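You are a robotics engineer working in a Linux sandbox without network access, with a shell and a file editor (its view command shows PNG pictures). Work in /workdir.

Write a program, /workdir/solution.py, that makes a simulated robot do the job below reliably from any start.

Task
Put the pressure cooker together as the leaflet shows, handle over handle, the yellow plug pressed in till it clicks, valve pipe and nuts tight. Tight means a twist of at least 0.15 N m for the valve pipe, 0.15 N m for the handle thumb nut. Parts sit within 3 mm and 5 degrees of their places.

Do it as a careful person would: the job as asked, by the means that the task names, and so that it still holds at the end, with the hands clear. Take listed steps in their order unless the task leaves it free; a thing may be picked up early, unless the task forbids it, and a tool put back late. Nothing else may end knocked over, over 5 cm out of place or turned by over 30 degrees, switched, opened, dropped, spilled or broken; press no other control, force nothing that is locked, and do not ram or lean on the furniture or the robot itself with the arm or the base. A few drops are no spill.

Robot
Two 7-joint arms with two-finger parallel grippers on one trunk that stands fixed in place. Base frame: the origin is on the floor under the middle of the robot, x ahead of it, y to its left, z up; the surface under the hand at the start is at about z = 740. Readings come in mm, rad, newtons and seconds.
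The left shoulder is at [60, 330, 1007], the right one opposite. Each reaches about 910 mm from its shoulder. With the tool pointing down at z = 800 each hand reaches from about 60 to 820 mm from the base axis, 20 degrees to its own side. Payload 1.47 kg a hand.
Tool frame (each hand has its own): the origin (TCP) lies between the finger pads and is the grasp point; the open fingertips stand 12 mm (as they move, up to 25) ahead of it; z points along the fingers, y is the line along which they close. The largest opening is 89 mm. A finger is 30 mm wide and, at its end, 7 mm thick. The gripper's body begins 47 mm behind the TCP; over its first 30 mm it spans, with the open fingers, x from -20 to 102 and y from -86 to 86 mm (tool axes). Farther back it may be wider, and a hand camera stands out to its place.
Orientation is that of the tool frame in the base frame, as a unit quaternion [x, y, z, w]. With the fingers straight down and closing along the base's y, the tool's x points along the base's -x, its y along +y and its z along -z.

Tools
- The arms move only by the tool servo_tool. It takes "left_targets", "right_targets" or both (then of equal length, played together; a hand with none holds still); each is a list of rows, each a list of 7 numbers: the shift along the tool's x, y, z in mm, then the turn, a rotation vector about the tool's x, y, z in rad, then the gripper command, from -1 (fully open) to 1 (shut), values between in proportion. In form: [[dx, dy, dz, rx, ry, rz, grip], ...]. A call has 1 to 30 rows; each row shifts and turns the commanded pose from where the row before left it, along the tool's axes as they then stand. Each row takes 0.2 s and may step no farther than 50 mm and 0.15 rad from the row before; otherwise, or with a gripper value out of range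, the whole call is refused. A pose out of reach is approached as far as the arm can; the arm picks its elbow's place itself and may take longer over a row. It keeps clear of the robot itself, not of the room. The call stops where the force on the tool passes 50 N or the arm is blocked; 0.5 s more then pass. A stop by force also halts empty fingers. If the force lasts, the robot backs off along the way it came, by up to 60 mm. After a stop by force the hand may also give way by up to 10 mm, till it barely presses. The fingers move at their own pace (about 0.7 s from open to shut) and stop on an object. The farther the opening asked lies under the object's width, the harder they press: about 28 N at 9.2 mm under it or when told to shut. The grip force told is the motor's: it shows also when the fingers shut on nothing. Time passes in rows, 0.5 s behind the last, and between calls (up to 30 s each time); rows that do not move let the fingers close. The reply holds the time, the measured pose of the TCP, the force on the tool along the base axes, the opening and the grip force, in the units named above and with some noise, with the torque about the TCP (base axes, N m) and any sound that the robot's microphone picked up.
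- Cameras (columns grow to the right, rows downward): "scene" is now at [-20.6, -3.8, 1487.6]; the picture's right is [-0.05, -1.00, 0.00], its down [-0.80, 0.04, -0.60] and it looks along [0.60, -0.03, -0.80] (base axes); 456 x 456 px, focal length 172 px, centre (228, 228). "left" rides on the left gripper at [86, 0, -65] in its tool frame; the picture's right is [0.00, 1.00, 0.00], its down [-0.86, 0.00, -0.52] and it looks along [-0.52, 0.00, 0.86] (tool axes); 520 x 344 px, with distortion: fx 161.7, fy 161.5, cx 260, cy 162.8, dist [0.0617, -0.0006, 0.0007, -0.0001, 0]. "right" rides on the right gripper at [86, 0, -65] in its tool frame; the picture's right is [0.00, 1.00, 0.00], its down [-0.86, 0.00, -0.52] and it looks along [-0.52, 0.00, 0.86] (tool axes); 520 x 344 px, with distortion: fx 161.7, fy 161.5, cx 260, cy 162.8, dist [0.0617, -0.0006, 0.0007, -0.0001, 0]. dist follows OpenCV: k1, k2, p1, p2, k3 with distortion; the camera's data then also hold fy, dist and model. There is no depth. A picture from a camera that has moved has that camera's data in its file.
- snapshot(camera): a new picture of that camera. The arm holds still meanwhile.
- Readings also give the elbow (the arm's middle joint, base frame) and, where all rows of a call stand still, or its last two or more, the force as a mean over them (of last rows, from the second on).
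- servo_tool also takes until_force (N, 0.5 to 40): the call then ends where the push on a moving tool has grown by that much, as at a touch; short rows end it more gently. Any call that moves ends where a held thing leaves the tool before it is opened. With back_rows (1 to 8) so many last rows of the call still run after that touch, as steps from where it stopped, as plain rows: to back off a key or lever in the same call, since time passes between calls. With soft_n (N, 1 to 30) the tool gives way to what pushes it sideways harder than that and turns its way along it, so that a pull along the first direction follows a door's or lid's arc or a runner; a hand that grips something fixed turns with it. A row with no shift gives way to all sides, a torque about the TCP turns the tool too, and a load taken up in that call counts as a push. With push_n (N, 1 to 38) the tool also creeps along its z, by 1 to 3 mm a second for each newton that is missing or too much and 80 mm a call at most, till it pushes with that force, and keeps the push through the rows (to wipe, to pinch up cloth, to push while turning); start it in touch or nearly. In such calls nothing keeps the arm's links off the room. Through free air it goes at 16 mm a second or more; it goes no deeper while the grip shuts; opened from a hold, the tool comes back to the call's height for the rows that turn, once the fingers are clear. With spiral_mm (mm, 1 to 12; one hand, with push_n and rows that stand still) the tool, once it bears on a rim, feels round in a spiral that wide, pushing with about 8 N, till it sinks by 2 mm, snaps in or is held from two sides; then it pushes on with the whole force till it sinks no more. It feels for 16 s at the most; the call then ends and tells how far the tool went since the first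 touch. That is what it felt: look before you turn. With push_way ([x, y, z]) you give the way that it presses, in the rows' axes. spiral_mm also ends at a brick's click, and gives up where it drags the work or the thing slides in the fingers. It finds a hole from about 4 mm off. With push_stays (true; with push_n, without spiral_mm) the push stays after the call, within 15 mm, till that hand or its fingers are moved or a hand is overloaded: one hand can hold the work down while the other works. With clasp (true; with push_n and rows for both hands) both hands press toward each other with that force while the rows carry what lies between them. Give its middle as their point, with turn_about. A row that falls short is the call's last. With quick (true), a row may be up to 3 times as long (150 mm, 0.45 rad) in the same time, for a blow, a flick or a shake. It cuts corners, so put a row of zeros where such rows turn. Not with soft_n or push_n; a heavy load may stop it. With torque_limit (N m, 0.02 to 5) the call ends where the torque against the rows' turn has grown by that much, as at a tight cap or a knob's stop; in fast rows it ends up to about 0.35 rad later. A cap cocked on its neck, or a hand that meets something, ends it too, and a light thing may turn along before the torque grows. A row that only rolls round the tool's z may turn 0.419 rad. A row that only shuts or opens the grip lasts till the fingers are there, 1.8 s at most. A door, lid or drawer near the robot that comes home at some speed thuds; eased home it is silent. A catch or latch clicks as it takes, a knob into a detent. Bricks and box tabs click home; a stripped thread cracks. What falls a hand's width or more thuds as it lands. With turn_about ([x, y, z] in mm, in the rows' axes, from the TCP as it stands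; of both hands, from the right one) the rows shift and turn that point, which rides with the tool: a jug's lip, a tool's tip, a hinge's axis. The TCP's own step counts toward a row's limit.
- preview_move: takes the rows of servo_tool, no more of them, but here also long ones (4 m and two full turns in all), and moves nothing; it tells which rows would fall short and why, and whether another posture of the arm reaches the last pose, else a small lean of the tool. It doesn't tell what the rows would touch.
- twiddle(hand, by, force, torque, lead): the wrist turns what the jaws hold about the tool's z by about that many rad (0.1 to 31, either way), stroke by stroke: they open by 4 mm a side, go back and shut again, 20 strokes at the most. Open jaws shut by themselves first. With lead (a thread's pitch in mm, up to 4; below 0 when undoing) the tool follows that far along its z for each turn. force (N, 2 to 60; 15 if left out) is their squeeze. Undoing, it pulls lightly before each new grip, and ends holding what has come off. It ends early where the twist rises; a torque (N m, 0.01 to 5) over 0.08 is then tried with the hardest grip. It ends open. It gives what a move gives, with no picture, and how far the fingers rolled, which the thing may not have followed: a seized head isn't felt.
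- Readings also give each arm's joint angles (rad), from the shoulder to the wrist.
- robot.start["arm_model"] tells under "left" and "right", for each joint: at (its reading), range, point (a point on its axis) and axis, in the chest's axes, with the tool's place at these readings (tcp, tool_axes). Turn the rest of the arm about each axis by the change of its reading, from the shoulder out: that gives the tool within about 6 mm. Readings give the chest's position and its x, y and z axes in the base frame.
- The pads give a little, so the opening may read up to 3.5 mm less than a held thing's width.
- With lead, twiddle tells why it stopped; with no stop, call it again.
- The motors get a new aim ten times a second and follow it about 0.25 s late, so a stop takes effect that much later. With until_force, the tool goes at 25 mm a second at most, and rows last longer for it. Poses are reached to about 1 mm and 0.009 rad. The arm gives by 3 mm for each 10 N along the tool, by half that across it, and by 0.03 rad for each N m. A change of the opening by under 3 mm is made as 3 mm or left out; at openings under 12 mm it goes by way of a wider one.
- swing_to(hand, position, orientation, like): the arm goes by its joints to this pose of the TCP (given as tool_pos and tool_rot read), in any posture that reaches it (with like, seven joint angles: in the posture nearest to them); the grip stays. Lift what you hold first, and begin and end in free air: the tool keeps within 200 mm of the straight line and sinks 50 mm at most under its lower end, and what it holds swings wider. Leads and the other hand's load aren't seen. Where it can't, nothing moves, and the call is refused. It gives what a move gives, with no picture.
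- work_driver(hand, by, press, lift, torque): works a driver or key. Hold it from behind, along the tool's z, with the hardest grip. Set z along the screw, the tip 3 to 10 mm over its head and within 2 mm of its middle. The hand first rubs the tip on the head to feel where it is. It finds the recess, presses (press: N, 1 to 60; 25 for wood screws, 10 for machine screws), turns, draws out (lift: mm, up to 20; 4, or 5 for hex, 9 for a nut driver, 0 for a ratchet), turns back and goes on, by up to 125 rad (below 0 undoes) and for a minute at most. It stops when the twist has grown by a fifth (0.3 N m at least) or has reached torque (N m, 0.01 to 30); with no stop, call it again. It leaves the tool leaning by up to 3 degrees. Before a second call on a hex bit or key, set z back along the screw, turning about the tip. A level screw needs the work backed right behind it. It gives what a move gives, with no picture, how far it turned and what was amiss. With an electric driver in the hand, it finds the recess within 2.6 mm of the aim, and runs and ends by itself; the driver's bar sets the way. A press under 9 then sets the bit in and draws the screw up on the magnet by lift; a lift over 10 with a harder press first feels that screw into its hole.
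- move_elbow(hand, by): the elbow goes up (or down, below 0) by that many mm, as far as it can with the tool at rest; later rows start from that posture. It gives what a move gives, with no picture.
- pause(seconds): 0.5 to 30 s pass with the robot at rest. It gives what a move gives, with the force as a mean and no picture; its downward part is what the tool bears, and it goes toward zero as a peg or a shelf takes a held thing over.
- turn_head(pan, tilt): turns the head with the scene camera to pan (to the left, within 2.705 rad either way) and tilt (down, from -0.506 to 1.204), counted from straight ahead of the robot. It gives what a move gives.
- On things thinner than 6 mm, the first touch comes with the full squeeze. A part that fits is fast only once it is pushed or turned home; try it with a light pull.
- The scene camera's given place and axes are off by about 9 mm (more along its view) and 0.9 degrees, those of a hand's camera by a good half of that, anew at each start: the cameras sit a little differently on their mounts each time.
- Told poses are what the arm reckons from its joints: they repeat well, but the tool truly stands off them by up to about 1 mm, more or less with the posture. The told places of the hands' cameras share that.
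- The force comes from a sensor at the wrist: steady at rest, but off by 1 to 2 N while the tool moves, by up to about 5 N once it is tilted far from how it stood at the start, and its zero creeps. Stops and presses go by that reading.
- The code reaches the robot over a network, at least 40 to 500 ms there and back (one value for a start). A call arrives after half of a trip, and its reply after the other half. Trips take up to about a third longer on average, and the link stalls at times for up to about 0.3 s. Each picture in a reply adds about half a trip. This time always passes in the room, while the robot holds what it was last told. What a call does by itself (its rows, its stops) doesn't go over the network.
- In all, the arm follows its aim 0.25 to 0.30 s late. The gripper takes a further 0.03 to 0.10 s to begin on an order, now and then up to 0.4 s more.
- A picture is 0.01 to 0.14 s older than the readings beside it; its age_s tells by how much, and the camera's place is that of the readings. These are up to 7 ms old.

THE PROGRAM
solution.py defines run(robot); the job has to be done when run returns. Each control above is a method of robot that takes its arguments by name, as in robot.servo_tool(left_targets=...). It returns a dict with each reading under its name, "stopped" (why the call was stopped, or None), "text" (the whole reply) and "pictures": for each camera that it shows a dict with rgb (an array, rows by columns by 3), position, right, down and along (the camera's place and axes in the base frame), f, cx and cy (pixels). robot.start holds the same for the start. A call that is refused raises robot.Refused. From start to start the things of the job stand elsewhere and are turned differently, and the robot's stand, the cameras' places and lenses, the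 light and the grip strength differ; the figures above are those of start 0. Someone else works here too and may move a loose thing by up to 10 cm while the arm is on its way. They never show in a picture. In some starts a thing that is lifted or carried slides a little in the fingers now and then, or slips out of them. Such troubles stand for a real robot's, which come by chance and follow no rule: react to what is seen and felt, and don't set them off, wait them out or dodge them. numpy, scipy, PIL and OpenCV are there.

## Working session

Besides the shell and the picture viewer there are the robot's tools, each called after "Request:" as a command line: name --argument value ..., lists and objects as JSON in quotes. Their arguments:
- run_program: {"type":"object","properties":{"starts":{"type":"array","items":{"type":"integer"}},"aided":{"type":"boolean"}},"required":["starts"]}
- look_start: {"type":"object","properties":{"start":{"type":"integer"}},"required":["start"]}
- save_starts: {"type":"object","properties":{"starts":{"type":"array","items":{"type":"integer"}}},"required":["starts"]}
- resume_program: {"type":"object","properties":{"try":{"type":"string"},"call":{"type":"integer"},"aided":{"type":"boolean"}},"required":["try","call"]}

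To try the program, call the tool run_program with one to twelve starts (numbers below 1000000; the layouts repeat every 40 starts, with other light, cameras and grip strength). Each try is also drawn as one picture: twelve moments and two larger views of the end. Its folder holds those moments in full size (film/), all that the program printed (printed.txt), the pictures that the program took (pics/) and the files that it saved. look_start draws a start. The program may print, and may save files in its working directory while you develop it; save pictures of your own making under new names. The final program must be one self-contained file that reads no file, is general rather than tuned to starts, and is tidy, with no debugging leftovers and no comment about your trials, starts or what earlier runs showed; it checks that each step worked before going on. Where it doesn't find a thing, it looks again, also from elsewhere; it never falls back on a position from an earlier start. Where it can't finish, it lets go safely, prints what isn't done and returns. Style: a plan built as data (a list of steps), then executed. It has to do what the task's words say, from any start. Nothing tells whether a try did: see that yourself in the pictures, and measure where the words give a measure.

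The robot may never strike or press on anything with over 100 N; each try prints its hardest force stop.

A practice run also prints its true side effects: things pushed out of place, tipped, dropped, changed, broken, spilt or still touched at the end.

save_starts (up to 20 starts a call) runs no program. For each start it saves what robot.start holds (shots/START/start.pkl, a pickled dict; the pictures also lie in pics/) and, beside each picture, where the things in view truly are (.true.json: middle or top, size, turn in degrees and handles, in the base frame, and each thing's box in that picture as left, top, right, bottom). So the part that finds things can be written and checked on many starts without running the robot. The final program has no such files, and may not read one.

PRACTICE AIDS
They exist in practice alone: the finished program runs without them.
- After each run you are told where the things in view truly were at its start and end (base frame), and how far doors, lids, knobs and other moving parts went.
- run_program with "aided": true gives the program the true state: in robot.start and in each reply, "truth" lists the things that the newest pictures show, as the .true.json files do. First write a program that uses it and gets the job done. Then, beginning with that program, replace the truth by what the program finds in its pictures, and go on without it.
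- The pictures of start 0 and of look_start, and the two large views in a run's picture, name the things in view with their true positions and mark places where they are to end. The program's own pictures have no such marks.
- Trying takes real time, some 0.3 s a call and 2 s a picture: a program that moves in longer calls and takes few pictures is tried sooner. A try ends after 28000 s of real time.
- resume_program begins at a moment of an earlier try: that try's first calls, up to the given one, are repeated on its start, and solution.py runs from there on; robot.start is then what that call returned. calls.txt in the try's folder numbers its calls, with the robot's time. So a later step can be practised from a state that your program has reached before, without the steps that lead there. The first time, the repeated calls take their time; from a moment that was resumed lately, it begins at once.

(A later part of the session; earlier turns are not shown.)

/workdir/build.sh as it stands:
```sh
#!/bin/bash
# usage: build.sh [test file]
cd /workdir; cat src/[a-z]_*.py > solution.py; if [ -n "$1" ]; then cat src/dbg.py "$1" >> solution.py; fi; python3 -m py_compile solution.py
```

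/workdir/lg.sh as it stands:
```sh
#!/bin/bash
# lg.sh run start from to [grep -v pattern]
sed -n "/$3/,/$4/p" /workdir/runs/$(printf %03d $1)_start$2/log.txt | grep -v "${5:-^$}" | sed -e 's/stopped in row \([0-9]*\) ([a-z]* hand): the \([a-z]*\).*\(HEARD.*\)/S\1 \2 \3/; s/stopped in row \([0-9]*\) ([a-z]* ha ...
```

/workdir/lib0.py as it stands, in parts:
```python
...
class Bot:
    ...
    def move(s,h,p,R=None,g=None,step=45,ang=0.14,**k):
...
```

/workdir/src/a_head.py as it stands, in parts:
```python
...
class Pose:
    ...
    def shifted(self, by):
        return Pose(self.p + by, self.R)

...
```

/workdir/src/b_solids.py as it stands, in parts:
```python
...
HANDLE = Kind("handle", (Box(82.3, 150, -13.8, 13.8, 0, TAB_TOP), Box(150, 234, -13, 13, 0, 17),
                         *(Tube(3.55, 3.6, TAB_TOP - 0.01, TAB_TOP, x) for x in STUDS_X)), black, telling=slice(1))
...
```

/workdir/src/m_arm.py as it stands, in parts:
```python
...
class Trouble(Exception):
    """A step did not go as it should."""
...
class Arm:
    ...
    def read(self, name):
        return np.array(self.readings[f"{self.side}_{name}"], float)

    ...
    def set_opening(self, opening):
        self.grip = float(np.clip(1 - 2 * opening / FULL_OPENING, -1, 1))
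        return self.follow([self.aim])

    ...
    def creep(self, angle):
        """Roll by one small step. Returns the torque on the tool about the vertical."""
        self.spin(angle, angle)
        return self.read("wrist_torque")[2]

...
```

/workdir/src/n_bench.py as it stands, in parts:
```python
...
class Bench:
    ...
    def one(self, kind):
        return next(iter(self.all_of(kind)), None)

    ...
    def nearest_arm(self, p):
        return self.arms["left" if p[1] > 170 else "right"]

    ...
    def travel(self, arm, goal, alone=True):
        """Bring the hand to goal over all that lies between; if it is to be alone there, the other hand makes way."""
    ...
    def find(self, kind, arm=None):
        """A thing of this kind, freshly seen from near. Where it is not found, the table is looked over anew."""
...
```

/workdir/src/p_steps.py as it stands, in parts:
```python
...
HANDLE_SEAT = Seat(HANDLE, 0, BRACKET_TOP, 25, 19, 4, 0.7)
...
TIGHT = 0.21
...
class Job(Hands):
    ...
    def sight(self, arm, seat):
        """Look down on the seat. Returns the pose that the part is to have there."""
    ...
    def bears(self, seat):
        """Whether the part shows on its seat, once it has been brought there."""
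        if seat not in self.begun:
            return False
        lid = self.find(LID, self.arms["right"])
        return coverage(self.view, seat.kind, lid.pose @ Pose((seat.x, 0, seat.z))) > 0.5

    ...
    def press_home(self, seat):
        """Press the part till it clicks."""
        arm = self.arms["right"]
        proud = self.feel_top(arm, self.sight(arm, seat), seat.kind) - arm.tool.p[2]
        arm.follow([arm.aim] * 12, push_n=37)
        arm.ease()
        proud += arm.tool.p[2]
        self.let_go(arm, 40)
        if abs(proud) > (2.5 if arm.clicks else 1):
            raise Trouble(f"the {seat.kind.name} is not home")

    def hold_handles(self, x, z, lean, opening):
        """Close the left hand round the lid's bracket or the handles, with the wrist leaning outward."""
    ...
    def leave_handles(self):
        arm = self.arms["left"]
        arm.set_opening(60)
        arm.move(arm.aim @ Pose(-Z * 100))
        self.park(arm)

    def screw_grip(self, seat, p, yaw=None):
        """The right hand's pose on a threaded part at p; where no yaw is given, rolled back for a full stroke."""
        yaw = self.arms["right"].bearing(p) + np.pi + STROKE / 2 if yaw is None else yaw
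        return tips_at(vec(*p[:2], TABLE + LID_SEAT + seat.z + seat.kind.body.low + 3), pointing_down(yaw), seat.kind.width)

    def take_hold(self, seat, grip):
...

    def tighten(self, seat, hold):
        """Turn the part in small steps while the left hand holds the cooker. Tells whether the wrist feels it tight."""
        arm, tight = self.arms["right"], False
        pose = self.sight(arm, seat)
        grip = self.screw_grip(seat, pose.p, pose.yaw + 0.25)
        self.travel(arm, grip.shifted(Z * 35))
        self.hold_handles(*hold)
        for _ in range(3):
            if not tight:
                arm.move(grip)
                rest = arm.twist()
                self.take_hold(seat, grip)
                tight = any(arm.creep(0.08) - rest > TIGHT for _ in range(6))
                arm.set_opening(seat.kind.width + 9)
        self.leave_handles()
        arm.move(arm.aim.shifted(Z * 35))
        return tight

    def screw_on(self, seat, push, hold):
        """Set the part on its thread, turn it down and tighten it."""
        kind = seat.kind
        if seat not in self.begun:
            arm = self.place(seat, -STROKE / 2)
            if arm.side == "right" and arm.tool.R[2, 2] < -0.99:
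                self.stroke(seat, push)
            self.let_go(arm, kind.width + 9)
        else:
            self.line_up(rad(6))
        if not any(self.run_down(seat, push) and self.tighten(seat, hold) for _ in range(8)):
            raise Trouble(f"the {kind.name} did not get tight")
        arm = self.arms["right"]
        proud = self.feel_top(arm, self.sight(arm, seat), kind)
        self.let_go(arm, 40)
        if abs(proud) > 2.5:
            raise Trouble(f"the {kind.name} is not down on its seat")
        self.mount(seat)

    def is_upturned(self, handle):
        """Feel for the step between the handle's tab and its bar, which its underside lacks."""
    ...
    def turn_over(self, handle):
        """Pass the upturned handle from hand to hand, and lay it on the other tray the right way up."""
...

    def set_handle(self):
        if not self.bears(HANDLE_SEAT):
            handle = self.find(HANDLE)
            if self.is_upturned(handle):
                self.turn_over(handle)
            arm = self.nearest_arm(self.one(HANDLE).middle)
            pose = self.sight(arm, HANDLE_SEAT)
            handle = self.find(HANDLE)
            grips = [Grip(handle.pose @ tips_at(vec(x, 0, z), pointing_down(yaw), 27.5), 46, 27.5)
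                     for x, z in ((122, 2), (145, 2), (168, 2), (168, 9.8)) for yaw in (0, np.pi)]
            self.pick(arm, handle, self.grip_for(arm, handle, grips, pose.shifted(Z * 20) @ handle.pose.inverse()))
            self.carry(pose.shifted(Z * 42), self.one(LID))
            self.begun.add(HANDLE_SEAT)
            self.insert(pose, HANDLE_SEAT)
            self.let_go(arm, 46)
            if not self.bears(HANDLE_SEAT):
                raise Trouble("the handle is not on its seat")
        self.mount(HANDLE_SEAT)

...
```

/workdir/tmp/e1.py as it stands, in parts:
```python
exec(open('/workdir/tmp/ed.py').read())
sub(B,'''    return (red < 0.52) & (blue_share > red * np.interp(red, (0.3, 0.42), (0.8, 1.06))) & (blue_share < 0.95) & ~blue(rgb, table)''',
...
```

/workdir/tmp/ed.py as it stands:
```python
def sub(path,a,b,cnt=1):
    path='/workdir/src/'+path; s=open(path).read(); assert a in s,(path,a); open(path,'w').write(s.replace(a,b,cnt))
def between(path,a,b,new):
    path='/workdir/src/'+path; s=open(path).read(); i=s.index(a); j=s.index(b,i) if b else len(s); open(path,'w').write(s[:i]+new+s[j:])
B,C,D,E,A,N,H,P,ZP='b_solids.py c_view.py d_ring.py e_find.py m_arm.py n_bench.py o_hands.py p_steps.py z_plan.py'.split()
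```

```bash
cd /workdir && rm -rf tmp/src_ctx9 && cp -r src tmp/src_ctx9 && python3 - <<'E'
exec(open('tmp/ed.py').read())
sub(P,'''    def set_handle(self):
        if not self.bears(HANDLE_SEAT):
            handle = self.find(HANDLE)
            if self.is_upturned(handle):
                self.turn_over(handle)
            arm = self.nearest_arm(self.one(HANDLE).middle)
''','''    def right_handle(self):
        """Find the handle, and see that it lies the right way up."""
        for _ in range(3):
            handle = self.find(HANDLE)
            if not self.is_upturned(handle):
                return handle
            self.turn_over(handle)
        raise Trouble("the handle does not lie the right way up")

    def set_handle(self):
        if not self.bears(HANDLE_SEAT):
            arm = self.nearest_arm(self.right_handle().middle)
''')
between(P,'    def tighten(self','    def screw_on(','''    def wring(self, seat, grip):
        """Turn the part in small steps till it is tight or the wrist has gone far enough. Returns the twist reached."""
        arm, twist = self.arms["right"], 0
        arm.move(grip)
        rest = arm.twist()
        self.take_hold(seat, grip)
        for _ in range(6):
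            if twist <= TIGHT:
                twist = arm.creep(0.08) - rest
        arm.set_opening(seat.kind.width + 9)
        return twist

    def tighten(self, seat, hold):
        """Wring the part while the left hand holds the cooker. Tells whether the wrist feels it tight."""
        arm, twist = self.arms["right"], 0
        pose = self.sight(arm, seat)
        grip = self.screw_grip(seat, pose.p, pose.yaw + 0.25)
        self.travel(arm, grip.shifted(Z * 35))
        self.hold_handles(*hold)
        for _ in range(3):
            if twist <= TIGHT:
                twist = self.wring(seat, grip)
        print(f"The {seat.kind.name} has taken a twist of {twist:.2f} N m.")
        self.leave_handles()
        arm.move(arm.aim.shifted(Z * 35))
        return twist > TIGHT

''')
sub(P,'''            raise Trouble(f"the {seat.kind.name} is not home")
''','''            raise Trouble(f"the {seat.kind.name} is not home")
        print(f"The {seat.kind.name} is home, and its click was {'heard' if arm.clicks else 'not heard'}.")
''')
E
./build.sh tmp/x0.py && echo ok
```

```text
ok
```

Request:
run_program --starts '[80,81,82,83,88,94,110,115,84,86,89,90]' --aided true

```text
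start 80: the program ran to its end; ended at 1327 s after 796 calls; force stops 0; side effects: none; picture: runs/058_start80/film.png
truly, at the start (base frame, mm): small pressure cooker pot middle [628.0, -70.0, 805.0], turned -27.0 degrees; lid gasket middle [663.0, -367.0, 756.0], turned -91.0 degrees; small pressure cooker lid middle [660.0, 296.0, 767.0], turned -179.0 degrees; valve washer middle [688.0, -333.0, 753.0], turned -91.0 degrees; valve weight middle [623.0, -367.0, 757.0], turned -91.0 degrees; lid handle middle [509.0, 292.0, 753.0], turned -89.0 degrees; safety plug middle [513.0, -365.0, 754.0], turned -91.0 degrees; valve pipe middle [682.0, -402.0, 759.0], turned -91.0 degrees; handle thumb nut middle [463.0, -350.0, 752.0], turned -119.0 degrees; handle thumb nut middle [518.0, -444.0, 752.0], turned -27.0 degrees
truly, at the end (base frame, mm): small pressure cooker pot middle [507.0, 48.0, 805.0], turned 115.0 degrees; small pressure cooker lid middle [528.0, 5.0, 876.0], turned 116.0 degrees; valve weight middle [538.0, -16.0, 919.0], turned -94.0 degrees; lid handle middle [470.0, 127.0, 879.0], turned 115.0 degrees; beige tray middle [613.0, -366.0, 746.0], turned -91.0 degrees; brown tray middle [634.0, 295.0, 746.0], turned -89.0 degrees
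The plug is home, and its click was heard.
The valve pipe has taken a twist of 0.25 N m.
The nut has taken a twist of 0.23 N m.
The nut has taken a twist of 0.21 N m.
The pressure cooker is put together.

start 81: the program ran to its end; ended at 1584 s after 841 calls; force stops 0; side effects: none; picture: runs/058_start81/film.png
truly, at the start (base frame, mm): small pressure cooker pot middle [727.0, -32.0, 805.0], turned -91.0 degrees; lid gasket middle [660.0, -343.0, 756.0], turned -89.0 degrees; small pressure cooker lid middle [657.0, 343.0, 767.0], turned -177.0 degrees; valve washer middle [685.0, -308.0, 753.0], turned -89.0 degrees; valve weight middle [620.0, -344.0, 757.0], turned -89.0 degrees; lid handle middle [505.0, 335.0, 753.0], turned -87.0 degrees; safety plug middle [498.0, -316.0, 752.0], turned 70.0 degrees; valve pipe middle [681.0, -378.0, 759.0], turned -89.0 degrees; handle thumb nut middle [483.0, -182.0, 748.0], turned -134.0 degrees; handle thumb nut middle [530.0, -442.0, 752.0], turned -147.0 degrees
truly, at the end (base frame, mm): small pressure cooker pot middle [505.0, 44.0, 805.0], turned 119.0 degrees; small pressure cooker lid middle [529.0, 1.0, 876.0], turned 119.0 degrees; valve weight middle [540.0, -19.0, 919.0], turned -83.0 degrees; lid handle middle [463.0, 119.0, 879.0], turned 118.0 degrees; beige tray middle [611.0, -344.0, 746.0], turned -89.0 degrees; brown tray middle [630.0, 341.0, 746.0], turned -87.0 degrees; yellow t-shirt middle [712.0, -600.0, 762.0], its own corners (two of the hem, then the upper outer ends) [[661.0, -623.0, 743.0], [716.0, -594.0, 742.0], [744.0, -662.0, 741.0], [668.0, -485.0, 741.0]], the middle of its top edge [757.0, -565.0, 742.0], 22% lying open
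set the lid on: the left arm did not get through: stopped in row 3 (left hand): the held thing left the tool; the commanded pose is now the measured one
The plug is home, and its click was heard.
The valve pipe has taken a twist of 0.23 N m.
The nut has taken a twist of 0.25 N m.
The nut has taken a twist of 0.25 N m.
The pressure cooker is put together.

start 82: the program ran to its end; ended at 1490 s after 791 calls; force stops 0; side effects: none; picture: runs/058_start82/film.png
truly, at the start (base frame, mm): small pressure cooker pot middle [679.0, -33.0, 805.0], turned 147.0 degrees; lid gasket middle [715.0, -335.0, 756.0], turned -90.0 degrees; small pressure cooker lid middle [706.0, 313.0, 767.0], turned 179.0 degrees; valve washer middle [740.0, -300.0, 753.0], turned -90.0 degrees; valve weight middle [544.0, -305.0, 757.0], turned -158.0 degrees; lid handle middle [554.0, 315.0, 753.0], turned -91.0 degrees; safety plug middle [590.0, -332.0, 752.0], turned 89.0 degrees; valve pipe middle [735.0, -370.0, 759.0], turned -90.0 degrees; handle thumb nut middle [520.0, -245.0, 752.0], turned -101.0 degrees; handle thumb nut middle [582.0, -411.0, 752.0], turned 102.0 degrees; beige tray middle [665.0, -335.0, 746.0], turned -90.0 degrees
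truly, at the end (base frame, mm): small pressure cooker pot middle [525.0, 44.0, 805.0], turned 117.0 degrees; small pressure cooker lid middle [546.0, 3.0, 876.0], turned 117.0 degrees; valve washer middle [556.0, -17.0, 890.0], turned -95.0 degrees; valve weight middle [556.0, -17.0, 919.0], turned -160.0 degrees; lid handle middle [484.0, 124.0, 879.0], turned 117.0 degrees; handle thumb nut middle [494.0, 103.0, 890.0], turned 39.0 degrees; beige tray middle [665.0, -335.0, 746.0], turned -90.0 degrees; brown tray middle [679.0, 314.0, 746.0], turned -91.0 degrees
The plug is home, and its click was heard.
The valve pipe has taken a twist of 0.25 N m.
The nut has taken a twist of 0.27 N m.
The nut has taken a twist of 0.22 N m.
The pressure cooker is put together.

start 83: the program ran to its end; ended at 1222 s after 783 calls; force stops 0; side effects: none; picture: runs/058_start83/film.png
truly, at the start (base frame, mm): small pressure cooker pot middle [678.0, -44.0, 805.0], turned -160.0 degrees; lid gasket middle [665.0, -335.0, 756.0], turned -90.0 degrees; small pressure cooker lid middle [658.0, 340.0, 767.0], turned 166.0 degrees; valve washer middle [690.0, -300.0, 753.0], turned -90.0 degrees; valve weight middle [625.0, -335.0, 757.0], turned -90.0 degrees; lid handle middle [511.0, 377.0, 753.0], turned -104.0 degrees; safety plug middle [515.0, -335.0, 754.0], turned -90.0 degrees; valve pipe middle [685.0, -370.0, 759.0], turned -90.0 degrees; handle thumb nut middle [484.0, -273.0, 752.0], turned -23.0 degrees; handle thumb nut middle [525.0, -405.0, 752.0], turned -32.0 degrees
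truly, at the end (base frame, mm): small pressure cooker pot middle [503.0, 41.0, 805.0], turned 119.0 degrees; small pressure cooker lid middle [526.0, -3.0, 876.0], turned 119.0 degrees; valve weight middle [537.0, -23.0, 919.0], turned -92.0 degrees; lid handle middle [461.0, 116.0, 879.0], turned 119.0 degrees; handle thumb nut middle [492.0, 59.0, 890.0], turned 48.0 degrees; handle thumb nut middle [471.0, 96.0, 890.0], turned 53.0 degrees; beige tray middle [615.0, -335.0, 746.0], turned -90.0 degrees; brown tray middle [632.0, 347.0, 746.0], turned -104.0 degrees; yellow t-shirt middle [711.0, -601.0, 762.0], its own corners (two of the hem, then the upper outer ends) [[661.0, -624.0, 743.0], [716.0, -595.0, 742.0], [744.0, -662.0, 741.0], [668.0, -486.0, 741.0]], the middle of its top edge [757.0, -565.0, 742.0], 22% lying open
The plug is home, and its click was heard.
The valve pipe has taken a twist of 0.24 N m.
The nut has taken a twist of 0.24 N m.
The nut has taken a twist of 0.23 N m.
The pressure cooker is put together.

start 88: the program ran to its end; ended at 1350 s after 801 calls; force stops 0; side effects: none; picture: runs/058_start88/film.png
truly, at the start (base frame, mm): small pressure cooker pot middle [747.0, 15.0, 805.0], turned -155.0 degrees; lid gasket middle [715.0, -285.0, 756.0], turned -90.0 degrees; small pressure cooker lid middle [701.0, 340.0, 767.0], turned 172.0 degrees; valve washer middle [740.0, -250.0, 753.0], turned -90.0 degrees; valve weight middle [675.0, -285.0, 757.0], turned -90.0 degrees; lid handle middle [548.0, 387.0, 753.0], turned 86.0 degrees; safety plug middle [575.0, -264.0, 752.0], turned -40.0 degrees; valve pipe middle [735.0, -320.0, 759.0], turned -90.0 degrees; handle thumb nut middle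 [522.0, -253.0, 752.0], turned 104.0 degrees; handle thumb nut middle [568.0, -339.0, 752.0], turned 88.0 degrees; brown tray middle [674.0, 344.0, 746.0], turned -98.0 degrees
truly, at the end (base frame, mm): small pressure cooker pot middle [522.0, 42.0, 805.0], turned 118.0 degrees; small pressure cooker lid middle [544.0, -2.0, 876.0], turned 118.0 degrees; valve weight middle [555.0, -22.0, 919.0], turned -91.0 degrees; lid handle middle [480.0, 118.0, 879.0], turned 118.0 degrees; handle thumb nut middle [510.0, 61.0, 890.0], turned -125.0 degrees; handle thumb nut middle [490.0, 98.0, 890.0], turned -134.0 degrees; brown tray middle [674.0, 344.0, 746.0], turned -98.0 degrees; beige tray middle [666.0, -285.0, 746.0], turned -90.0 degrees
The plug is home, and its click was heard.
The valve pipe has taken a twist of 0.25 N m.
The nut has taken a twist of 0.24 N m.
The nut has taken a twist of 0.23 N m.
The pressure cooker is put together.

start 94: the program ran to its end; ended at 1439 s after 819 calls; force stops 0; side effects: none; picture: runs/058_start94/film.png
truly, at the start (base frame, mm): small pressure cooker pot middle [703.0, 28.0, 805.0], turned -81.0 degrees; lid gasket middle [715.0, -285.0, 756.0], turned -90.0 degrees; small pressure cooker lid middle [724.0, 377.0, 767.0], turned -95.0 degrees; valve washer middle [740.0, -250.0, 753.0], turned -90.0 degrees; valve weight middle [675.0, -285.0, 757.0], turned -90.0 degrees; lid handle middle [543.0, 374.0, 753.0], turned -86.0 degrees; safety plug middle [584.0, -239.0, 752.0], turned 130.0 degrees; valve pipe middle [735.0, -320.0, 759.0], turned -90.0 degrees; handle thumb nut middle [546.0, -112.0, 748.0], turned 11.0 degrees; handle thumb nut middle [540.0, -358.0, 752.0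], turned 127.0 degrees; beige tray middle [665.0, -285.0, 746.0], turned -90.0 degrees
truly, at the end (base frame, mm): small pressure cooker pot middle [522.0, 108.0, 805.0], turned 122.0 degrees; small pressure cooker lid middle [545.0, 67.0, 876.0], turned 121.0 degrees; valve washer middle [557.0, 47.0, 890.0], turned -96.0 degrees; valve weight middle [557.0, 48.0, 919.0], turned -94.0 degrees; lid handle middle [474.0, 183.0, 879.0], turned 121.0 degrees; valve pipe middle [557.0, 47.0, 907.0], turned 49.0 degrees; handle thumb nut middle [508.0, 127.0, 890.0], turned -126.0 degrees; handle thumb nut middle [486.0, 163.0, 890.0], turned -96.0 degrees; brown tray middle [667.0, 383.0, 746.0], turned -86.0 degrees; beige tray middle [665.0, -285.0, 746.0], turned -90.0 degrees
The plug is home, and its click was heard.
The valve pipe has taken a twist of 0.22 N m.
The nut has taken a twist of 0.29 N m.
The nut has taken a twist of 0.23 N m.
The pressure cooker is put together.

start 110: the program ran to its end; ended at 1490 s after 810 calls; force stops 0; side effects: none; picture: runs/058_start110/film.png
truly, at the start (base frame, mm): small pressure cooker pot middle [635.0, 83.0, 805.0], turned -94.0 degrees; lid gasket middle [665.0, -235.0, 756.0], turned -90.0 degrees; small pressure cooker lid middle [632.0, 429.0, 767.0], turned -4.0 degrees; valve washer middle [690.0, -200.0, 753.0], turned -90.0 degrees; valve weight middle [625.0, -235.0, 757.0], turned -90.0 degrees; lid handle middle [469.0, 421.0, 753.0], turned -91.0 degrees; safety plug middle [523.0, -208.0, 752.0], turned -84.0 degrees; valve pipe middle [685.0, -270.0, 759.0], turned -90.0 degrees; handle thumb nut middle [473.0, -51.0, 748.0], turned 139.0 degrees; handle thumb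 nut middle [516.0, -244.0, 752.0], turned 101.0 degrees; beige tray middle [615.0, -235.0, 746.0], turned -90.0 degrees
truly, at the end (base frame, mm): small pressure cooker pot middle [503.0, 157.0, 805.0], turned 108.0 degrees; small pressure cooker lid middle [517.0, 110.0, 876.0], turned 108.0 degrees; valve weight middle [525.0, 88.0, 919.0], turned -100.0 degrees; lid handle middle [476.0, 238.0, 879.0], turned 108.0 degrees; handle thumb nut middle [496.0, 177.0, 890.0], turned -3.0 degrees; handle thumb nut middle [483.0, 217.0, 890.0], turned -118.0 degrees; brown tray middle [594.0, 420.0, 746.0], turned -91.0 degrees; yellow t-shirt middle [712.0, -501.0, 762.0], its own corners (two of the hem, then the upper outer ends) [[661.0, -524.0, 743.0], [716.0, -495.0, 742.0], [744.0, -562.0, 741.0], [668.0, -386.0, 741.0]], the middle of its top edge [757.0, -465.0, 742.0], 22% lying open; beige tray middle [615.0, -235.0, 746.0], turned -90.0 degrees
The plug is home, and its click was heard.
The valve pipe has taken a twist of 0.29 N m.
The nut has taken a twist of 0.25 N m.
The nut has taken a twist of 0.25 N m.
The pressure cooker is put together.

start 115: the program ran to its end; ended at 1439 s after 868 calls; force stops 0; side effects: none; picture: runs/058_start115/film.png
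truly, at the start (base frame, mm): small pressure cooker pot middle [681.0, -73.0, 805.0], turned 175.0 degrees; lid gasket middle [665.0, -335.0, 756.0], turned -90.0 degrees; small pressure cooker lid middle [694.0, 295.0, 767.0], turned -30.0 degrees; valve washer middle [690.0, -300.0, 753.0], turned -90.0 degrees; valve weight middle [625.0, -335.0, 757.0], turned -90.0 degrees; lid handle middle [499.0, 372.0, 753.0], turned 76.0 degrees; safety plug middle [551.0, -320.0, 752.0], turned -92.0 degrees; valve pipe middle [685.0, -370.0, 759.0], turned -90.0 degrees; handle thumb nut middle [472.0, -292.0, 752.0], turned -64.0 degrees; handle thumb nut middle [510.0, -395.0, 752.0], turned -90.0 degrees; beige tray middle [615.0, -335.0, 746.0], turned -90.0 degrees
truly, at the end (base frame, mm): small pressure cooker pot middle [499.0, 41.0, 805.0], turned 120.0 degrees; small pressure cooker lid middle [523.0, -2.0, 876.0], turned 120.0 degrees; valve weight middle [535.0, -21.0, 919.0], turned -91.0 degrees; lid handle middle [455.0, 116.0, 879.0], turned 120.0 degrees; handle thumb nut middle [467.0, 96.0, 890.0], turned 7.0 degrees; beige tray middle [615.0, -335.0, 746.0], turned -90.0 degrees; brown tray middle [610.0, 305.0, 746.0], turned -103.0 degrees; yellow t-shirt middle [711.0, -601.0, 762.0], its own corners (two of the hem, then the upper outer ends) [[661.0, -624.0, 743.0], [716.0, -595.0, 742.0], [744.0, -662.0, 741.0], [668.0, -486.0, 741.0]], the middle of its top edge [757.0, -565.0, 742.0], 22% lying open
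set the lid on: the left arm did not get through: stopped in row 4 (left hand): the held thing left the tool; the commanded pose is now the measured one
press the plug home: the plug is not home
The plug is home, and its click was heard.
screw the valve pipe tight: the left arm fell short
The valve pipe has taken a twist of 0.23 N m.
The nut has taken a twist of 0.23 N m.
The nut has taken a twist of 0.22 N m.
The pressure cooker is put together.

start 84: the program ran to its end; ended at 178 s after 92 calls; force stops 0; side effects: none; picture: runs/058_start84/film.png
truly, at the start (base frame, mm): small pressure cooker pot middle [711.0, 38.0, 805.0], turned -83.0 degrees; lid gasket middle [715.0, -285.0, 756.0], turned -90.0 degrees; small pressure cooker lid middle [713.0, 413.0, 767.0], turned -163.0 degrees; valve washer middle [740.0, -250.0, 753.0], turned -90.0 degrees; valve weight middle [594.0, -250.0, 757.0], turned 93.0 degrees; lid handle middle [568.0, 368.0, 753.0], turned -73.0 degrees; safety plug middle [547.0, -292.0, 752.0], turned -101.0 degrees; valve pipe middle [735.0, -320.0, 759.0], turned -90.0 degrees; handle thumb nut middle [521.0, -184.0, 752.0], turned 171.0 degrees; handle thumb nut middle [571.0, -382.0, 752.0], turned 124.0 degrees
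truly, at the end (base frame, mm): small pressure cooker pot middle [711.0, 38.0, 805.0], turned -83.0 degrees; lid gasket middle [715.0, -285.0, 756.0], turned -90.0 degrees; small pressure cooker lid middle [713.0, 413.0, 767.0], turned -163.0 degrees; valve weight middle [594.0, -250.0, 757.0], turned 93.0 degrees; lid handle middle [568.0, 368.0, 753.0], turned -73.0 degrees; safety plug middle [547.0, -292.0, 752.0], turned -101.0 degrees; handle thumb nut middle [521.0, -184.0, 752.0], turned 171.0 degrees; handle thumb nut middle [571.0, -382.0, 752.0], turned 124.0 degrees; brown tray middle [688.0, 405.0, 746.0], turned -73.0 degrees; beige tray middle [665.0, -285.0, 746.0], turned -90.0 degrees
stand the pot within reach: the pot is no longer where it was seen
stand the pot within reach: the pot is no longer where it was seen
stand the pot within reach: the pot is no longer where it was seen
stand the pot within reach: the pot is no longer where it was seen
stand the pot within reach: the pot is no longer where it was seen
stand the pot within reach: the pot is no longer where it was seen
Not done: stand the pot within reach; lay the gasket on the pot; gauge the left camera; set the lid on; turn the lid's bracket over the pot's handle; set the plug in its socket; press the plug home; put the washer on; screw the valve pipe tight; see that the lid still sits true; turn the lid back over the pot's handle; put the weight on; put the lid handle on; screw the inner thumb nut tight; screw the outer thumb nut tight; see that the weight is still on; see that handle stands over handle

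start 86: the program ran to its end; ended at 1350 s after 789 calls; force stops 0; side effects: none; picture: runs/058_start86/film.png
truly, at the start (base frame, mm): small pressure cooker pot middle [676.0, -27.0, 805.0], turned -83.0 degrees; lid gasket middle [715.0, -335.0, 756.0], turned -90.0 degrees; small pressure cooker lid middle [691.0, 300.0, 767.0], turned 180.0 degrees; valve washer middle [740.0, -300.0, 753.0], turned -90.0 degrees; valve weight middle [578.0, -308.0, 757.0], turned -154.0 degrees; lid handle middle [540.0, 299.0, 753.0], turned -90.0 degrees; safety plug middle [595.0, -395.0, 752.0], turned -168.0 degrees; valve pipe middle [735.0, -370.0, 759.0], turned -90.0 degrees; handle thumb nut middle [552.0, -252.0, 752.0], turned -78.0 degrees; handle thumb nut middle [559.0, -357.0, 752.0], turned 22.0 degrees; brown tray middle [665.0, 300.0, 746.0], turned -90.0 degrees
truly, at the end (base frame, mm): small pressure cooker pot middle [528.0, 45.0, 805.0], turned 116.0 degrees; small pressure cooker lid middle [549.0, 3.0, 876.0], turned 116.0 degrees; valve washer middle [559.0, -19.0, 890.0], turned -90.0 degrees; valve weight middle [559.0, -18.0, 919.0], turned -178.0 degrees; lid handle middle [490.0, 125.0, 879.0], turned 116.0 degrees; valve pipe middle [559.0, -18.0, 907.0], turned 35.0 degrees; handle thumb nut middle [518.0, 66.0, 890.0], turned 125.0 degrees; handle thumb nut middle [500.0, 104.0, 890.0], turned 97.0 degrees; beige tray middle [665.0, -335.0, 746.0], turned -90.0 degrees; brown tray middle [665.0, 300.0, 746.0], turned -90.0 degrees
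The plug is home, and its click was heard.
The valve pipe has taken a twist of 0.22 N m.
The nut has taken a twist of 0.22 N m.
The nut has taken a twist of 0.21 N m.
The pressure cooker is put together.

start 89: the program ran to its end; ended at 1513 s after 870 calls; force stops 0; side effects: none; picture: runs/058_start89/film.png
truly, at the start (base frame, mm): small pressure cooker pot middle [656.0, -22.0, 805.0], turned 168.0 degrees; lid gasket middle [665.0, -285.0, 756.0], turned -90.0 degrees; small pressure cooker lid middle [645.0, 348.0, 767.0], turned 177.0 degrees; valve washer middle [690.0, -250.0, 753.0], turned -90.0 degrees; valve weight middle [625.0, -285.0, 757.0], turned -90.0 degrees; lid handle middle [494.0, 356.0, 753.0], turned -93.0 degrees; safety plug middle [505.0, -386.0, 752.0], turned -10.0 degrees; valve pipe middle [685.0, -320.0, 759.0], turned -90.0 degrees; handle thumb nut middle [533.0, -230.0, 752.0], turned 93.0 degrees; handle thumb nut middle [535.0, -338.0, 752.0], turned -109.0 degrees; brown tray middle [619.0, 350.0, 746.0], turned -93.0 degrees; beige tray middle [615.0, -285.0, 746.0], turned -90.0 degrees
truly, at the end (base frame, mm): small pressure cooker pot middle [505.0, 45.0, 805.0], turned 116.0 degrees; small pressure cooker lid middle [525.0, 1.0, 876.0], turned 116.0 degrees; valve washer middle [536.0, -19.0, 890.0], turned -95.0 degrees; valve weight middle [535.0, -19.0, 919.0], turned -94.0 degrees; lid handle middle [466.0, 123.0, 879.0], turned 115.0 degrees; brown tray middle [619.0, 350.0, 746.0], turned -93.0 degrees; beige tray middle [616.0, -285.0, 746.0], turned -90.0 degrees; yellow t-shirt middle [712.0, -551.0, 762.0], its own corners (two of the hem, then the upper outer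 ends) [[661.0, -574.0, 743.0], [716.0, -545.0, 742.0], [744.0, -612.0, 741.0], [668.0, -436.0, 741.0]], the middle of its top edge [757.0, -515.0, 742.0], 22% lying open
The plug is home, and its click was heard.
The valve pipe has taken a twist of 0.29 N m.
The nut has taken a twist of 0.25 N m.
The nut has taken a twist of 0.22 N m.
The pressure cooker is put together.

start 90: the program ran to its end; ended at 1375 s after 861 calls; force stops 0; side effects: none; picture: runs/058_start90/film.png
truly, at the start (base frame, mm): small pressure cooker pot middle [670.0, 45.0, 805.0], turned -166.0 degrees; lid gasket middle [715.0, -285.0, 756.0], turned -90.0 degrees; small pressure cooker lid middle [708.0, 354.0, 767.0], turned 176.0 degrees; valve washer middle [740.0, -250.0, 753.0], turned -90.0 degrees; valve weight middle [675.0, -285.0, 757.0], turned -90.0 degrees; lid handle middle [556.0, 365.0, 753.0], turned -94.0 degrees; safety plug middle [581.0, -279.0, 752.0], turned -146.0 degrees; valve pipe middle [735.0, -320.0, 759.0], turned -90.0 degrees; handle thumb nut middle [561.0, -126.0, 748.0], turned -12.0 degrees; handle thumb nut middle [595.0, -382.0, 752.0], turned 173.0 degrees; beige tray middle [665.0, -285.0, 746.0], turned -90.0 degrees
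truly, at the end (base frame, mm): small pressure cooker pot middle [525.0, 102.0, 805.0], turned 117.0 degrees; small pressure cooker lid middle [546.0, 60.0, 876.0], turned 117.0 degrees; valve washer middle [557.0, 40.0, 890.0], turned -112.0 degrees; valve weight middle [557.0, 40.0, 919.0], turned -88.0 degrees; lid handle middle [485.0, 181.0, 879.0], turned 118.0 degrees; brown tray middle [681.0, 356.0, 746.0], turned -94.0 degrees; beige tray middle [665.0, -285.0, 746.0], turned -90.0 degrees
The plug is home, and its click was heard.
The valve pipe has taken a twist of 0.25 N m.
put the lid handle on: the left arm did not get through: stopped in row 3 (left hand): the held thing left the tool; the commanded pose is now the measured one
The nut has taken a twist of 0.22 N m.
The nut has taken a twist of 0.23 N m.
The pressure cooker is put together.
```

```bash
cd /workdir && W=170 ./lg.sh 58 84 "find the things" "XXXX" "small " | head -70; cat dev.py | head -60
```

```text
 0.0 ===== find the things
 0.0 > survey [0. 0. 0.]
 5.5 . left  [ 560.2 329.1 1027.9] F [ 0.4 -0.2 0.5] Tz -0.02 w 88.9 
 6.6 look #1 left [560.2,329.3,1028.1] y0.2 t160 w 88.9 | 
 12.2 . right  [ 561.1 -321.3 1027.9] F [ 0.4 -0.1 -0.2] Tz 0.01 w 88.9 
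 13.3 look #2 right [560.8,-321.2,1028.2] y-0.1 t160 w 88.9 | 
 15.5 . left  [ 399.6 450.6 1019.9] F [0. 0. 0.1] Tz -0.01 w 88.9 
 18.0 . right  [ 581.3 -2.1 1058.5] F [ 0.2 0. -0.1] Tz 0.01 w 88.9 
 19.1 look #3 right [581.0,-1.0,1058.6] y-0.1 t160 w 88.9 | 
 19.1 spot_turn -83 score 0.27
 19.1 spot_turn -162 score 0.47
 19.1 fit [663.6,-284.9,740.0] y-0.3 t0 share 0.77
 19.1 fit [687.3,405.7,740.0] y16.8 t0 share 0.80
 19.1 > gauge right [ 714. -282. 752.]
 32.2 look #4 right [673.8,-282.3,837.3] y-69.8 t180 w 88.9 | gasket[715,-285,756]y-90t0 washer[740,-250,753]y-90t0 weight[594,-250,757]y93t0 pipe[735,-320,759]y-90t0
 37.9 look #5 right [674.3,-282.7,837.0] y69.6 t180 w 88.9 | gasket[715,-285,756]y-90t0 washer[740,-250,753]y-90t0 weight[594,-250,757]y93t0 pipe[735,-320,759]y-90t0
 41.9 look #6 right [594.0,-212.7,846.6] y0.0 t180 w 88.9 | weight[594,-250,757]y93t0
 45.0 look #7 right [594.0,-352.1,846.9] y0.0 t180 w 88.9 | nut[571,-382,752]y124t0
 47.8 look #8 right [614.3,-282.1,927.2] y0.0 t180 w 88.9 | 
 47.8 < gauge [ 715.4 -285.8 752. ]
 47.8 ===== stand the pot within reach
 47.8 > find pot
 51.6 look #9 right [585.3,37.8,966.8] y6.8 t155 w 88.9 | 
 51.6 spot_turn -83 score 0.28
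 51.6 fit [702.3,107.8,740.0] y-83.1 t0 share 0.57
 51.6 < find pot [702.3,107.8,740.0] y-83.1 t0
 51.6 > drag pot [702.3,107.8,740.0] y-83.1 t0 [..] [558.6,-20.0,740.0] y120.0 t0
 51.6 > take left pot [702.3,107.8,740.0] y-83.1 t0 ([616.2,120.1,867.0] y81.9 t180,50,14.30)
 53.8 . left  [ 399.6 450.3 1019.9] F [-0.3 0.2 0.2] Tz -0.01 w 50.0 
 57.9 . right  [ 401.3 -449.5 1020.6] F [ 0.3 0.2 -0.2] Tz 0.0 w 88.9 
 61.2 . left  [616.3 120.2 907.7] F [-0.4 -0.3 0.3] Tz -0.01 w 50.0 
 63.3 look #10 left [616.3,120.2,899.0] y82.1 t180 w 50.0 | 
 63.3 fit [705.1,107.9,740.0] y-79.2 t0 share 0.30
 63.3 ! take Trouble(the pot is no longer where it was seen)
 63.3 ! drag Trouble(the pot is no longer where it was seen)
 63.3 !!!!! stand the pot within reach Trouble(the pot is no longer where it was seen)
 63.3 > recover
 63.3 > back_off
 65.1 ===== stand the pot within reach
 65.1 > find pot
 72.5 . right  [586.9 37.7 967.8] F [ 0.4 0. -0.1] Tz 0.0 w 88.9 
 73.6 look #11 right [586.9,37.3,967.7] y6.6 t155 w 88.9 | 
 73.6 spot_turn -83 score 0.30
 73.6 fit [702.2,108.0,740.0] y-83.3 t0 share 0.57
 73.6 < find pot [702.2,108.0,740.0] y-83.3 t0
 73.6 > drag pot [702.2,108.0,740.0] y-83.3 t0 [..] [558.6,-20.0,740.0] y120.0 t0
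 73.6 > take left pot [702.2,108.0,740.0] y-83.3 t0 ([616.1,120.6,867.0] y81.7 t180,50,14.30)
 76.2 . left  [ 402. 450.6 1019.8] F [-0.5 0. 0.4] Tz -0.01 w 50.0 
 79.5 . right  [ 400. -450.5 1019.8] F [ 0.2 0.2 -0.3] Tz 0.0 w 88.9 
 82.6 . left  [617.2 121.1 909. ] F [-0.1 -0.3 0.6] Tz 0.01 w 50.0 
 84.6 look #12 left [616.3,121.0,899.3] y81.4 t180 w 50.0 | 
 84.6 fit [705.1,108.0,740.0] y-87.3 t0 share 0.32
 84.6 ! take Trouble(the pot is no longer where it was seen)
 84.6 ! drag Trouble(the pot is no longer where it was seen)
 84.6 !!!!! stand the pot within reach Trouble(the pot is no longer where it was seen)
 84.6 > recover
 84.6 > back_off
 86.4 ===== stand the pot within reach
 86.4 > find pot
 93.6 . right  [584.8 39.3 967.9] F [ 0.4 -0.1 -0.3] Tz 0.02 w 88.9 
 94.7 look #13 right [584.5,38.4,968.2] y6.7 t155 w 88.9 | 
 94.7 spot_turn -83 score 0.31
 94.7 fit [702.3,107.9,740.0] y-83.2 t0 share 0.57
 94.7 < find pot [702.3,107.9,740.0] y-83.2 t0
 94.7 > drag pot [702.3,107.9,740.0] y-83.2 t0 [..] [558.6,-20.0,740.0] y120.0 t0
 94.7 > take left pot [702.3,107.9,740.0] y-83.2 t0 ([616.2,120.3,867.0] y81.8 t180,50,14.30)
 97.2 . left  [ 399.6 448.9 1020.3] F [-0.4 0. 0.4] Tz 0.0 w 50.0 
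 100.5 . right  [ 399.9 -450.6 1020.3] F [ 0.2 -0.1 -0.1] Tz 0.01 w 88.9 
 103.5 . left  [615.7 120. 907.2] F [-0.1 -0.1 0.6] Tz -0.01 w 50.0 
 105.5 look #14 left [615.7,119.9,898.8] y81.8 t180 w 50.0 | 
import glob,pickle,json,sys,os
for f in sorted(glob.glob('/workdir/src/[a-z]_*.py')): exec(compile(open(f).read(),f,'exec'))
from PIL import Image
np.set_printoptions(precision=2,suppress=True,linewidth=160)
def pic(path):
    if path.endswith('.pkl'): return pickle.load(open(path,'rb'))[0]
    d=json.load(open(path[:-4]+'.json')); d={k:(np.array(v) if isinstance(v,list) else v) for k,v in d.items()}
    d['rgb']=np.array(Image.open(path).convert('RGB')); return d
def draw(view,items,centre=None,half=None,size=600,gain=1.0,flip=True):
    """items: list of (solids,pose[,others]) or arrays of 3D points"""
    P=[]
    for it in items:
        if isinstance(it,np.ndarray): P.append(view.project(it.reshape(-1,3)))
        else:
            pts,_=view.outline(*it); P.append(view.project(it[1]@pts))
    A=np.concatenate(P) if P else np.zeros((0,2))
    if centre is None: c=(np.nanmin(A,0)+np.nanmax(A,0))/2
    else: c=view.project(np.array(centre,float)) if len(centre)==3 else np.array(centre,float)
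    if half is None: half=np.nanmax(np.abs(A-c))*1.15+4
    s=size/(2*half)*(-1 if flip else 1)
    M=np.array([[s,0,size/2-s*c[0]],[0,s,size/2-s*c[1]]])
    im=np.clip(255*(np.clip(cv2.warpAffine(view.rgb,M,(size,size),flags=cv2.INTER_CUBIC),0,255)/255)**(1/gain),0,255).astype(np.uint8)
    for k,a in enumerate(P):
        for q in a:
            if np.isfinite(q).all(): cv2.circle(im,tuple(np.round((M[:,:2]@q+M[:,2])*16).astype(int).clip(-99999,99999).tolist()),18,[(0,255,0),(255,0,255),(0,255,255)][k%3],-1,cv2.LINE_AA,4)
    return im
def sheet(ims,cols,out='/workdir/tmp/m.png'):
    h=max(i.shape[0] for i in ims); w=max(i.shape[1] for i in ims)
    W=np.zeros((h*((len(ims)+cols-1)//cols),w*cols,3),np.uint8)
    for i,im in enumerate(ims): W[(i//cols)*h:(i//cols)*h+im.shape[0],(i%cols)*w:(i%cols)*w+im.shape[1]]=im
    Image.fromarray(W).save(out)
def gfit(pics,model,x0,reaches=(4,3,2,1.5,1.5),prior=None,mount=None,verbose=True):
    """model(x)->list of (solids,pose); mount(x)->6 vector. shapes may depend on x."""
    x=np.array(x0,float)
    for reach in reaches:
        obs=[]
        for p in pics:
            v=View(p,mount(x))
            for k,(solids,pose) in enumerate(model(x)):
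                eye=pose.inverse()@v.camera.p
                pts,tg=map(np.concatenate,zip(*[e for s in solids for e in s.edges(eye)]))
                keep=v.shows(pose@pts,[(solids,pose)])
                if keep.sum()<3: continue
                uv,n=v.normals(pose,pts[keep],tg[keep]); off,st=v.snap(uv,n,reach)
                J=[]
                for i in range(len(x)):
                    y=x.copy(); y[i]+=1e-4; s2,p2=model(y)[k]
                    q=np.concatenate([e[0] for s in s2 for e in s.edges(eye)])
                    J.append(((View(p,mount(y)).project(p2@q[keep])-uv)*n).sum(1)/1e-4 if len(q)==len(pts) else np.zeros(len(uv)))
                obs.append((np.array(J).T,off,np.sqrt(st/(st+25))))
        J,off,w=map(np.concatenate,zip(*obs)); ok=np.isfinite(J).all(1); J,off,w=J[ok],off[ok],w[ok]
        pr=np.array(prior,float)
        r=least_squares(lambda d:np.r_[w*(J@d-off),(x+d-x0)/pr*.3],np.zeros(len(x)),loss='cauchy',f_scale=reach/6)
        x=x+r.x
    if verbose: print('n',len(off),'med',np.median(np.abs(J@r.x-off)).round(2))
    return x

def view(path,mount=np.zeros(6),side=None):
    p=pic(path); return View(p,p.get('mount',mount),p.get('side',side),p.get('opening',88.8))
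KINDS={k.name:k for k in (*TRAYS,RESTS,POT,GASKET,LID,HANDLE,*SMALL)}
```

```bash
cd /workdir && cat src/c_view.py
```

```text
# ---------------------------------------------------------------- pictures

def sample(image, uv, how=cv2.INTER_LINEAR):
    """The image's values at the pixel places uv, of any shape; zero outside."""
    flat = np.nan_to_num(uv, nan=-99).astype(np.float32).reshape(-1, 2)
    count = len(flat)
    flat = np.concatenate([flat, np.zeros((-count % 1024, 2), np.float32)]).reshape(-1, 1024, 2)
    got = cv2.remap(image, flat, None, how)
    return got.reshape(-1, *image.shape[2:])[:count].reshape(*uv.shape[:-1], *image.shape[2:])


class View:
    """One picture with its camera. mount corrects the told pose of the camera."""

    def __init__(self, picture, mount=np.zeros(6), side=None, opening=FULL_OPENING):
        axes = np.stack([picture[key] for key in ("right", "down", "along")], 1)
        self.told = Pose(picture["position"], Rotation.from_matrix(axes).as_matrix())
        self.camera = self.told.nudged(mount)
        self.focal = vec(picture["f"], picture.get("fy", picture["f"]))
        self.centre = vec(picture["cx"], picture["cy"]) - 0.5
        self.dist = picture.get("dist", np.zeros(5))
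        self.rgb = picture["rgb"].astype(np.float32)
        self.grounds, self.masks = {}, {}
        self.tool = self.told @ CAMERAS[side].inverse() if side else None
        self.covers = [(hand_solids(opening, 2.0), self.tool)] if side else []

    def shows(self, pts, covers=()):
        """Which points lie in the picture, with neither the hand nor one of the covers before them."""
        uv = np.nan_to_num(self.project(pts), nan=-1)
        seen = ((uv > 3) & (uv < np.array(self.rgb.shape[1::-1]) - 4)).all(-1)
        for solids, pose in (*self.covers, *covers):
            seen &= ~hidden(solids, pose, pts, self.camera.p)
        return seen

    def project(self, pts):
        local = self.camera.inverse() @ pts
        depth = np.where(local[..., 2] > 5, local[..., 2], np.nan)
        x, y = local[..., 0] / depth, local[..., 1] / depth
        k1, k2, p1, p2, k3 = self.dist
        r2 = np.minimum(x * x + y * y, 8)
        k = 1 + r2 * (k1 + r2 * (k2 + r2 * k3))
        bent = np.stack([x * k + 2 * p1 * x * y + p2 * (r2 + 2 * x * x),
                         y * k + 2 * p2 * x * y + p1 * (r2 + 2 * y * y)], -1)
        return bent * self.focal + self.centre

    def outline(self, solids, pose, covers=()):
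        """The edges of the solids at pose that show here: points and tangents in their own frame."""
        eye = pose.inverse() @ self.camera.p
        pts, tangents = map(np.concatenate, zip(*[edge for solid in solids for edge in solid.edges(eye)]))
        seen = self.shows(pose @ pts, [(solids, pose), *covers])
        return pts[seen], tangents[seen]

    def sparse_outline(self, solids, pose, covers, count):
        """The outline thinned to count points at most, and a weight that falls to zero as little of it shows."""
        pts, tangents = self.outline(solids, pose, covers)
        weight = (len(pts) >= 10) * len(pts) / (len(pts) + 0.08 * len(wireframe(solids)))
        return pts[::1 + len(pts) // count], tangents[::1 + len(pts) // count], weight

    def normals(self, pose, pts, tangents):
        """Where the points of an outline lie in the picture, and its normals there."""
        uv = self.project(pose @ pts)
        along = unit(self.project(pose @ (pts + 0.2 * tangents)) - uv)
        return uv, along[..., ::-1] * (1, -1)

    def snap(self, uv, normals, reach):
        """The clearest edge along each normal within reach pixels: its offset and its strength."""
        offsets = np.arange(-reach - 0.5, reach + 0.51, 0.25)
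        across = uv[:, None] + normals[:, None] * offsets[:, None]
        side = normals[:, None, ::-1] * (0.7, -0.7)
        profile = sum(sample(self.rgb, across + k * side, cv2.INTER_CUBIC) for k in (-1, 0, 1)) / 3
        slope = norm(profile[:, 4:] - profile[:, :-4], axis=-1)
        offsets = offsets[2:-2]
        peaks = (slope[:, 1:-1] >= slope[:, :-2]) & (slope[:, 1:-1] > slope[:, 2:])
        merit = peaks * np.sqrt(slope[:, 1:-1]) * np.exp(-0.5 * (offsets[1:-1] / reach) ** 2)
        best, rows = merit.argmax(1) + 1, np.arange(len(uv))
        a, b, c = (slope[rows, best + k] for k in (-1, 0, 1))
        fine = np.clip(0.5 * (a - c) / np.minimum(a - 2 * b + c, -1e-6), -0.5, 0.5)
        return offsets[best] + 0.25 * fine, b * peaks.any(1)

    def rays(self, uv):
        """Unit rays through the pixel places, in the camera's axes."""
        bent = (uv - self.centre) / self.focal
        flat = cv2.undistortPointsIter(bent.reshape(-1, 1, 2).astype(float), np.eye(3), np.asarray(self.dist, float), None, None,
                                       (cv2.TERM_CRITERIA_COUNT, 30, 0)).reshape(-1, 2)
        return unit(np.c_[flat, np.ones(len(flat))])

    def on_level(self, uv, z):
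        """Where the rays through the pixel places meet the height z."""
        rays = self.rays(uv) @ self.camera.R.T
        return self.camera.p + rays * ((z - self.camera.p[2]) / np.minimum(rays[:, 2:], -1e-3))

    def ground(self, z):
        """For each pixel, where its ray meets the height z."""
        if z not in self.grounds:
            shape = self.rgb.shape
            self.grounds[z] = self.on_level(np.indices(shape[:2])[::-1].reshape(2, -1).T, z).reshape(shape)
        return self.grounds[z]

    def clarity(self, uv, normals):
        """From 0 to 1: how clearly an edge with this normal runs through each pixel place."""
        if not hasattr(self, "tensor"):
            smooth = cv2.GaussianBlur(self.rgb, (0, 0), 0.7)
            gx, gy = (cv2.Sobel(smooth, -1, *axis, scale=1 / 8) for axis in ((1, 0), (0, 1)))
            self.tensor = np.stack([(gx * gx).sum(2), (gx * gy).sum(2), (gy * gy).sum(2)], -1)
        xx, xy, yy = np.moveaxis(sample(self.tensor, uv), -1, 0)
        nx, ny = normals[..., 0], normals[..., 1]
        across = np.maximum(xx * nx * nx + 2 * xy * nx * ny + yy * ny * ny, 0)
        slope = np.maximum(np.sqrt(across) - 1.2 * np.sqrt(np.maximum(xx + yy - across, 0)), 0)
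        return slope / (slope + 12)


def search(view, solids, poses, span, step, covers=(), count=400):
    """Of the poses, each shifted level by up to span, the one whose edges show best; and how well."""
    ticks = np.arange(-span, span + step / 2, step)
    shifts = np.stack([*np.meshgrid(ticks, ticks), np.zeros((len(ticks),) * 2)], -1).reshape(-1, 3)
    best = (0.0, poses[0])
    for pose in poses:
        pts, tangents, weight = view.sparse_outline(solids, pose, covers, count)
        if weight:
            normals = view.normals(pose, pts, tangents)[1]
            scores = weight * view.clarity(view.project((pose @ pts) + shifts[:, None]), normals).mean(1)
            if scores.max() > best[0]:
                best = (float(scores.max()), pose.shifted(shifts[scores.argmax()]))
    return best[::-1]


TURNS = degrees(-180, 179.5, 0.5).reshape(-1, 12)


def score_turns(view, solids, pose, covers):
    """How well the edges of the solids show when pose is turned about its z by each of TURNS."""
    scores = np.zeros(TURNS.shape)
    for row, angles in zip(scores, TURNS):
        pts, tangents, weight = view.sparse_outline(solids, pose @ upright(np.zeros(3), angles.mean()), covers, 300)
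        if weight:
            turns = turn(angles[:, None] * Z).transpose(0, 2, 1)
            row += weight * view.clarity(*view.normals(pose, pts @ turns, tangents @ turns)).mean(1)
    return scores


LEVEL = vec(5, 5, 0, 0, 0, 0)
LEVEL_TURNED = vec(5, 5, 0, 0, 0, 0.2)
LOOSE = vec(8, 8, 6, 0.12, 0.12, 0.2)
IN_FINGERS = vec(2, 1, 6, 0.05, 0.12, 0.05)


def fit(views, solids, pose, freedom, reaches=(2.5, 1.8, 1.3), covers=(), axes=np.eye(3), pivot=np.zeros(3)):
    """Move the solids onto their edges in the views.

    freedom is how far they may shift along and turn about the axes, round pivot.
    Returns the pose and the share of the edge points that found an edge.
    """
    free, start, amounts, share = freedom > 0, pose, np.zeros(np.count_nonzero(freedom)), 0.0
    frame = Pose(start @ pivot, axes)

    def placed(values):
        change = np.zeros(6)
        change[free] = values * freedom[free]
        return frame.nudged(change) @ frame.inverse() @ start

    for reach in reaches:
        matches = []
        for view in views:
            pts, tangents = view.outline(solids, pose, covers)
            if len(pts):
                uv, normals = view.normals(pose, pts, tangents)
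                offsets, strength = view.snap(uv, normals, reach)
                matches.append((view, pts, uv + normals * offsets[:, None], normals, strength))
        if sum(len(match[1]) for match in matches) < 10:
            return pose, 0.0
        strength = np.concatenate([match[4] for match in matches])

        def gaps(values):
            at = placed(values)
            return np.nan_to_num(np.concatenate([((view.project(at @ pts) - goal) * normals).sum(1)
                                                 for view, pts, goal, normals, _ in matches]))

        amounts = least_squares(lambda values: np.r_[gaps(values) * strength / (strength + 15), 0.3 * values],
                                amounts, loss="cauchy", f_scale=reach / 5, diff_step=1e-4, max_nfev=15).x
        pose = placed(amounts)
        share = float(np.mean((np.abs(gaps(amounts)) < 0.8) & (strength > 6)))
    return pose, share
```

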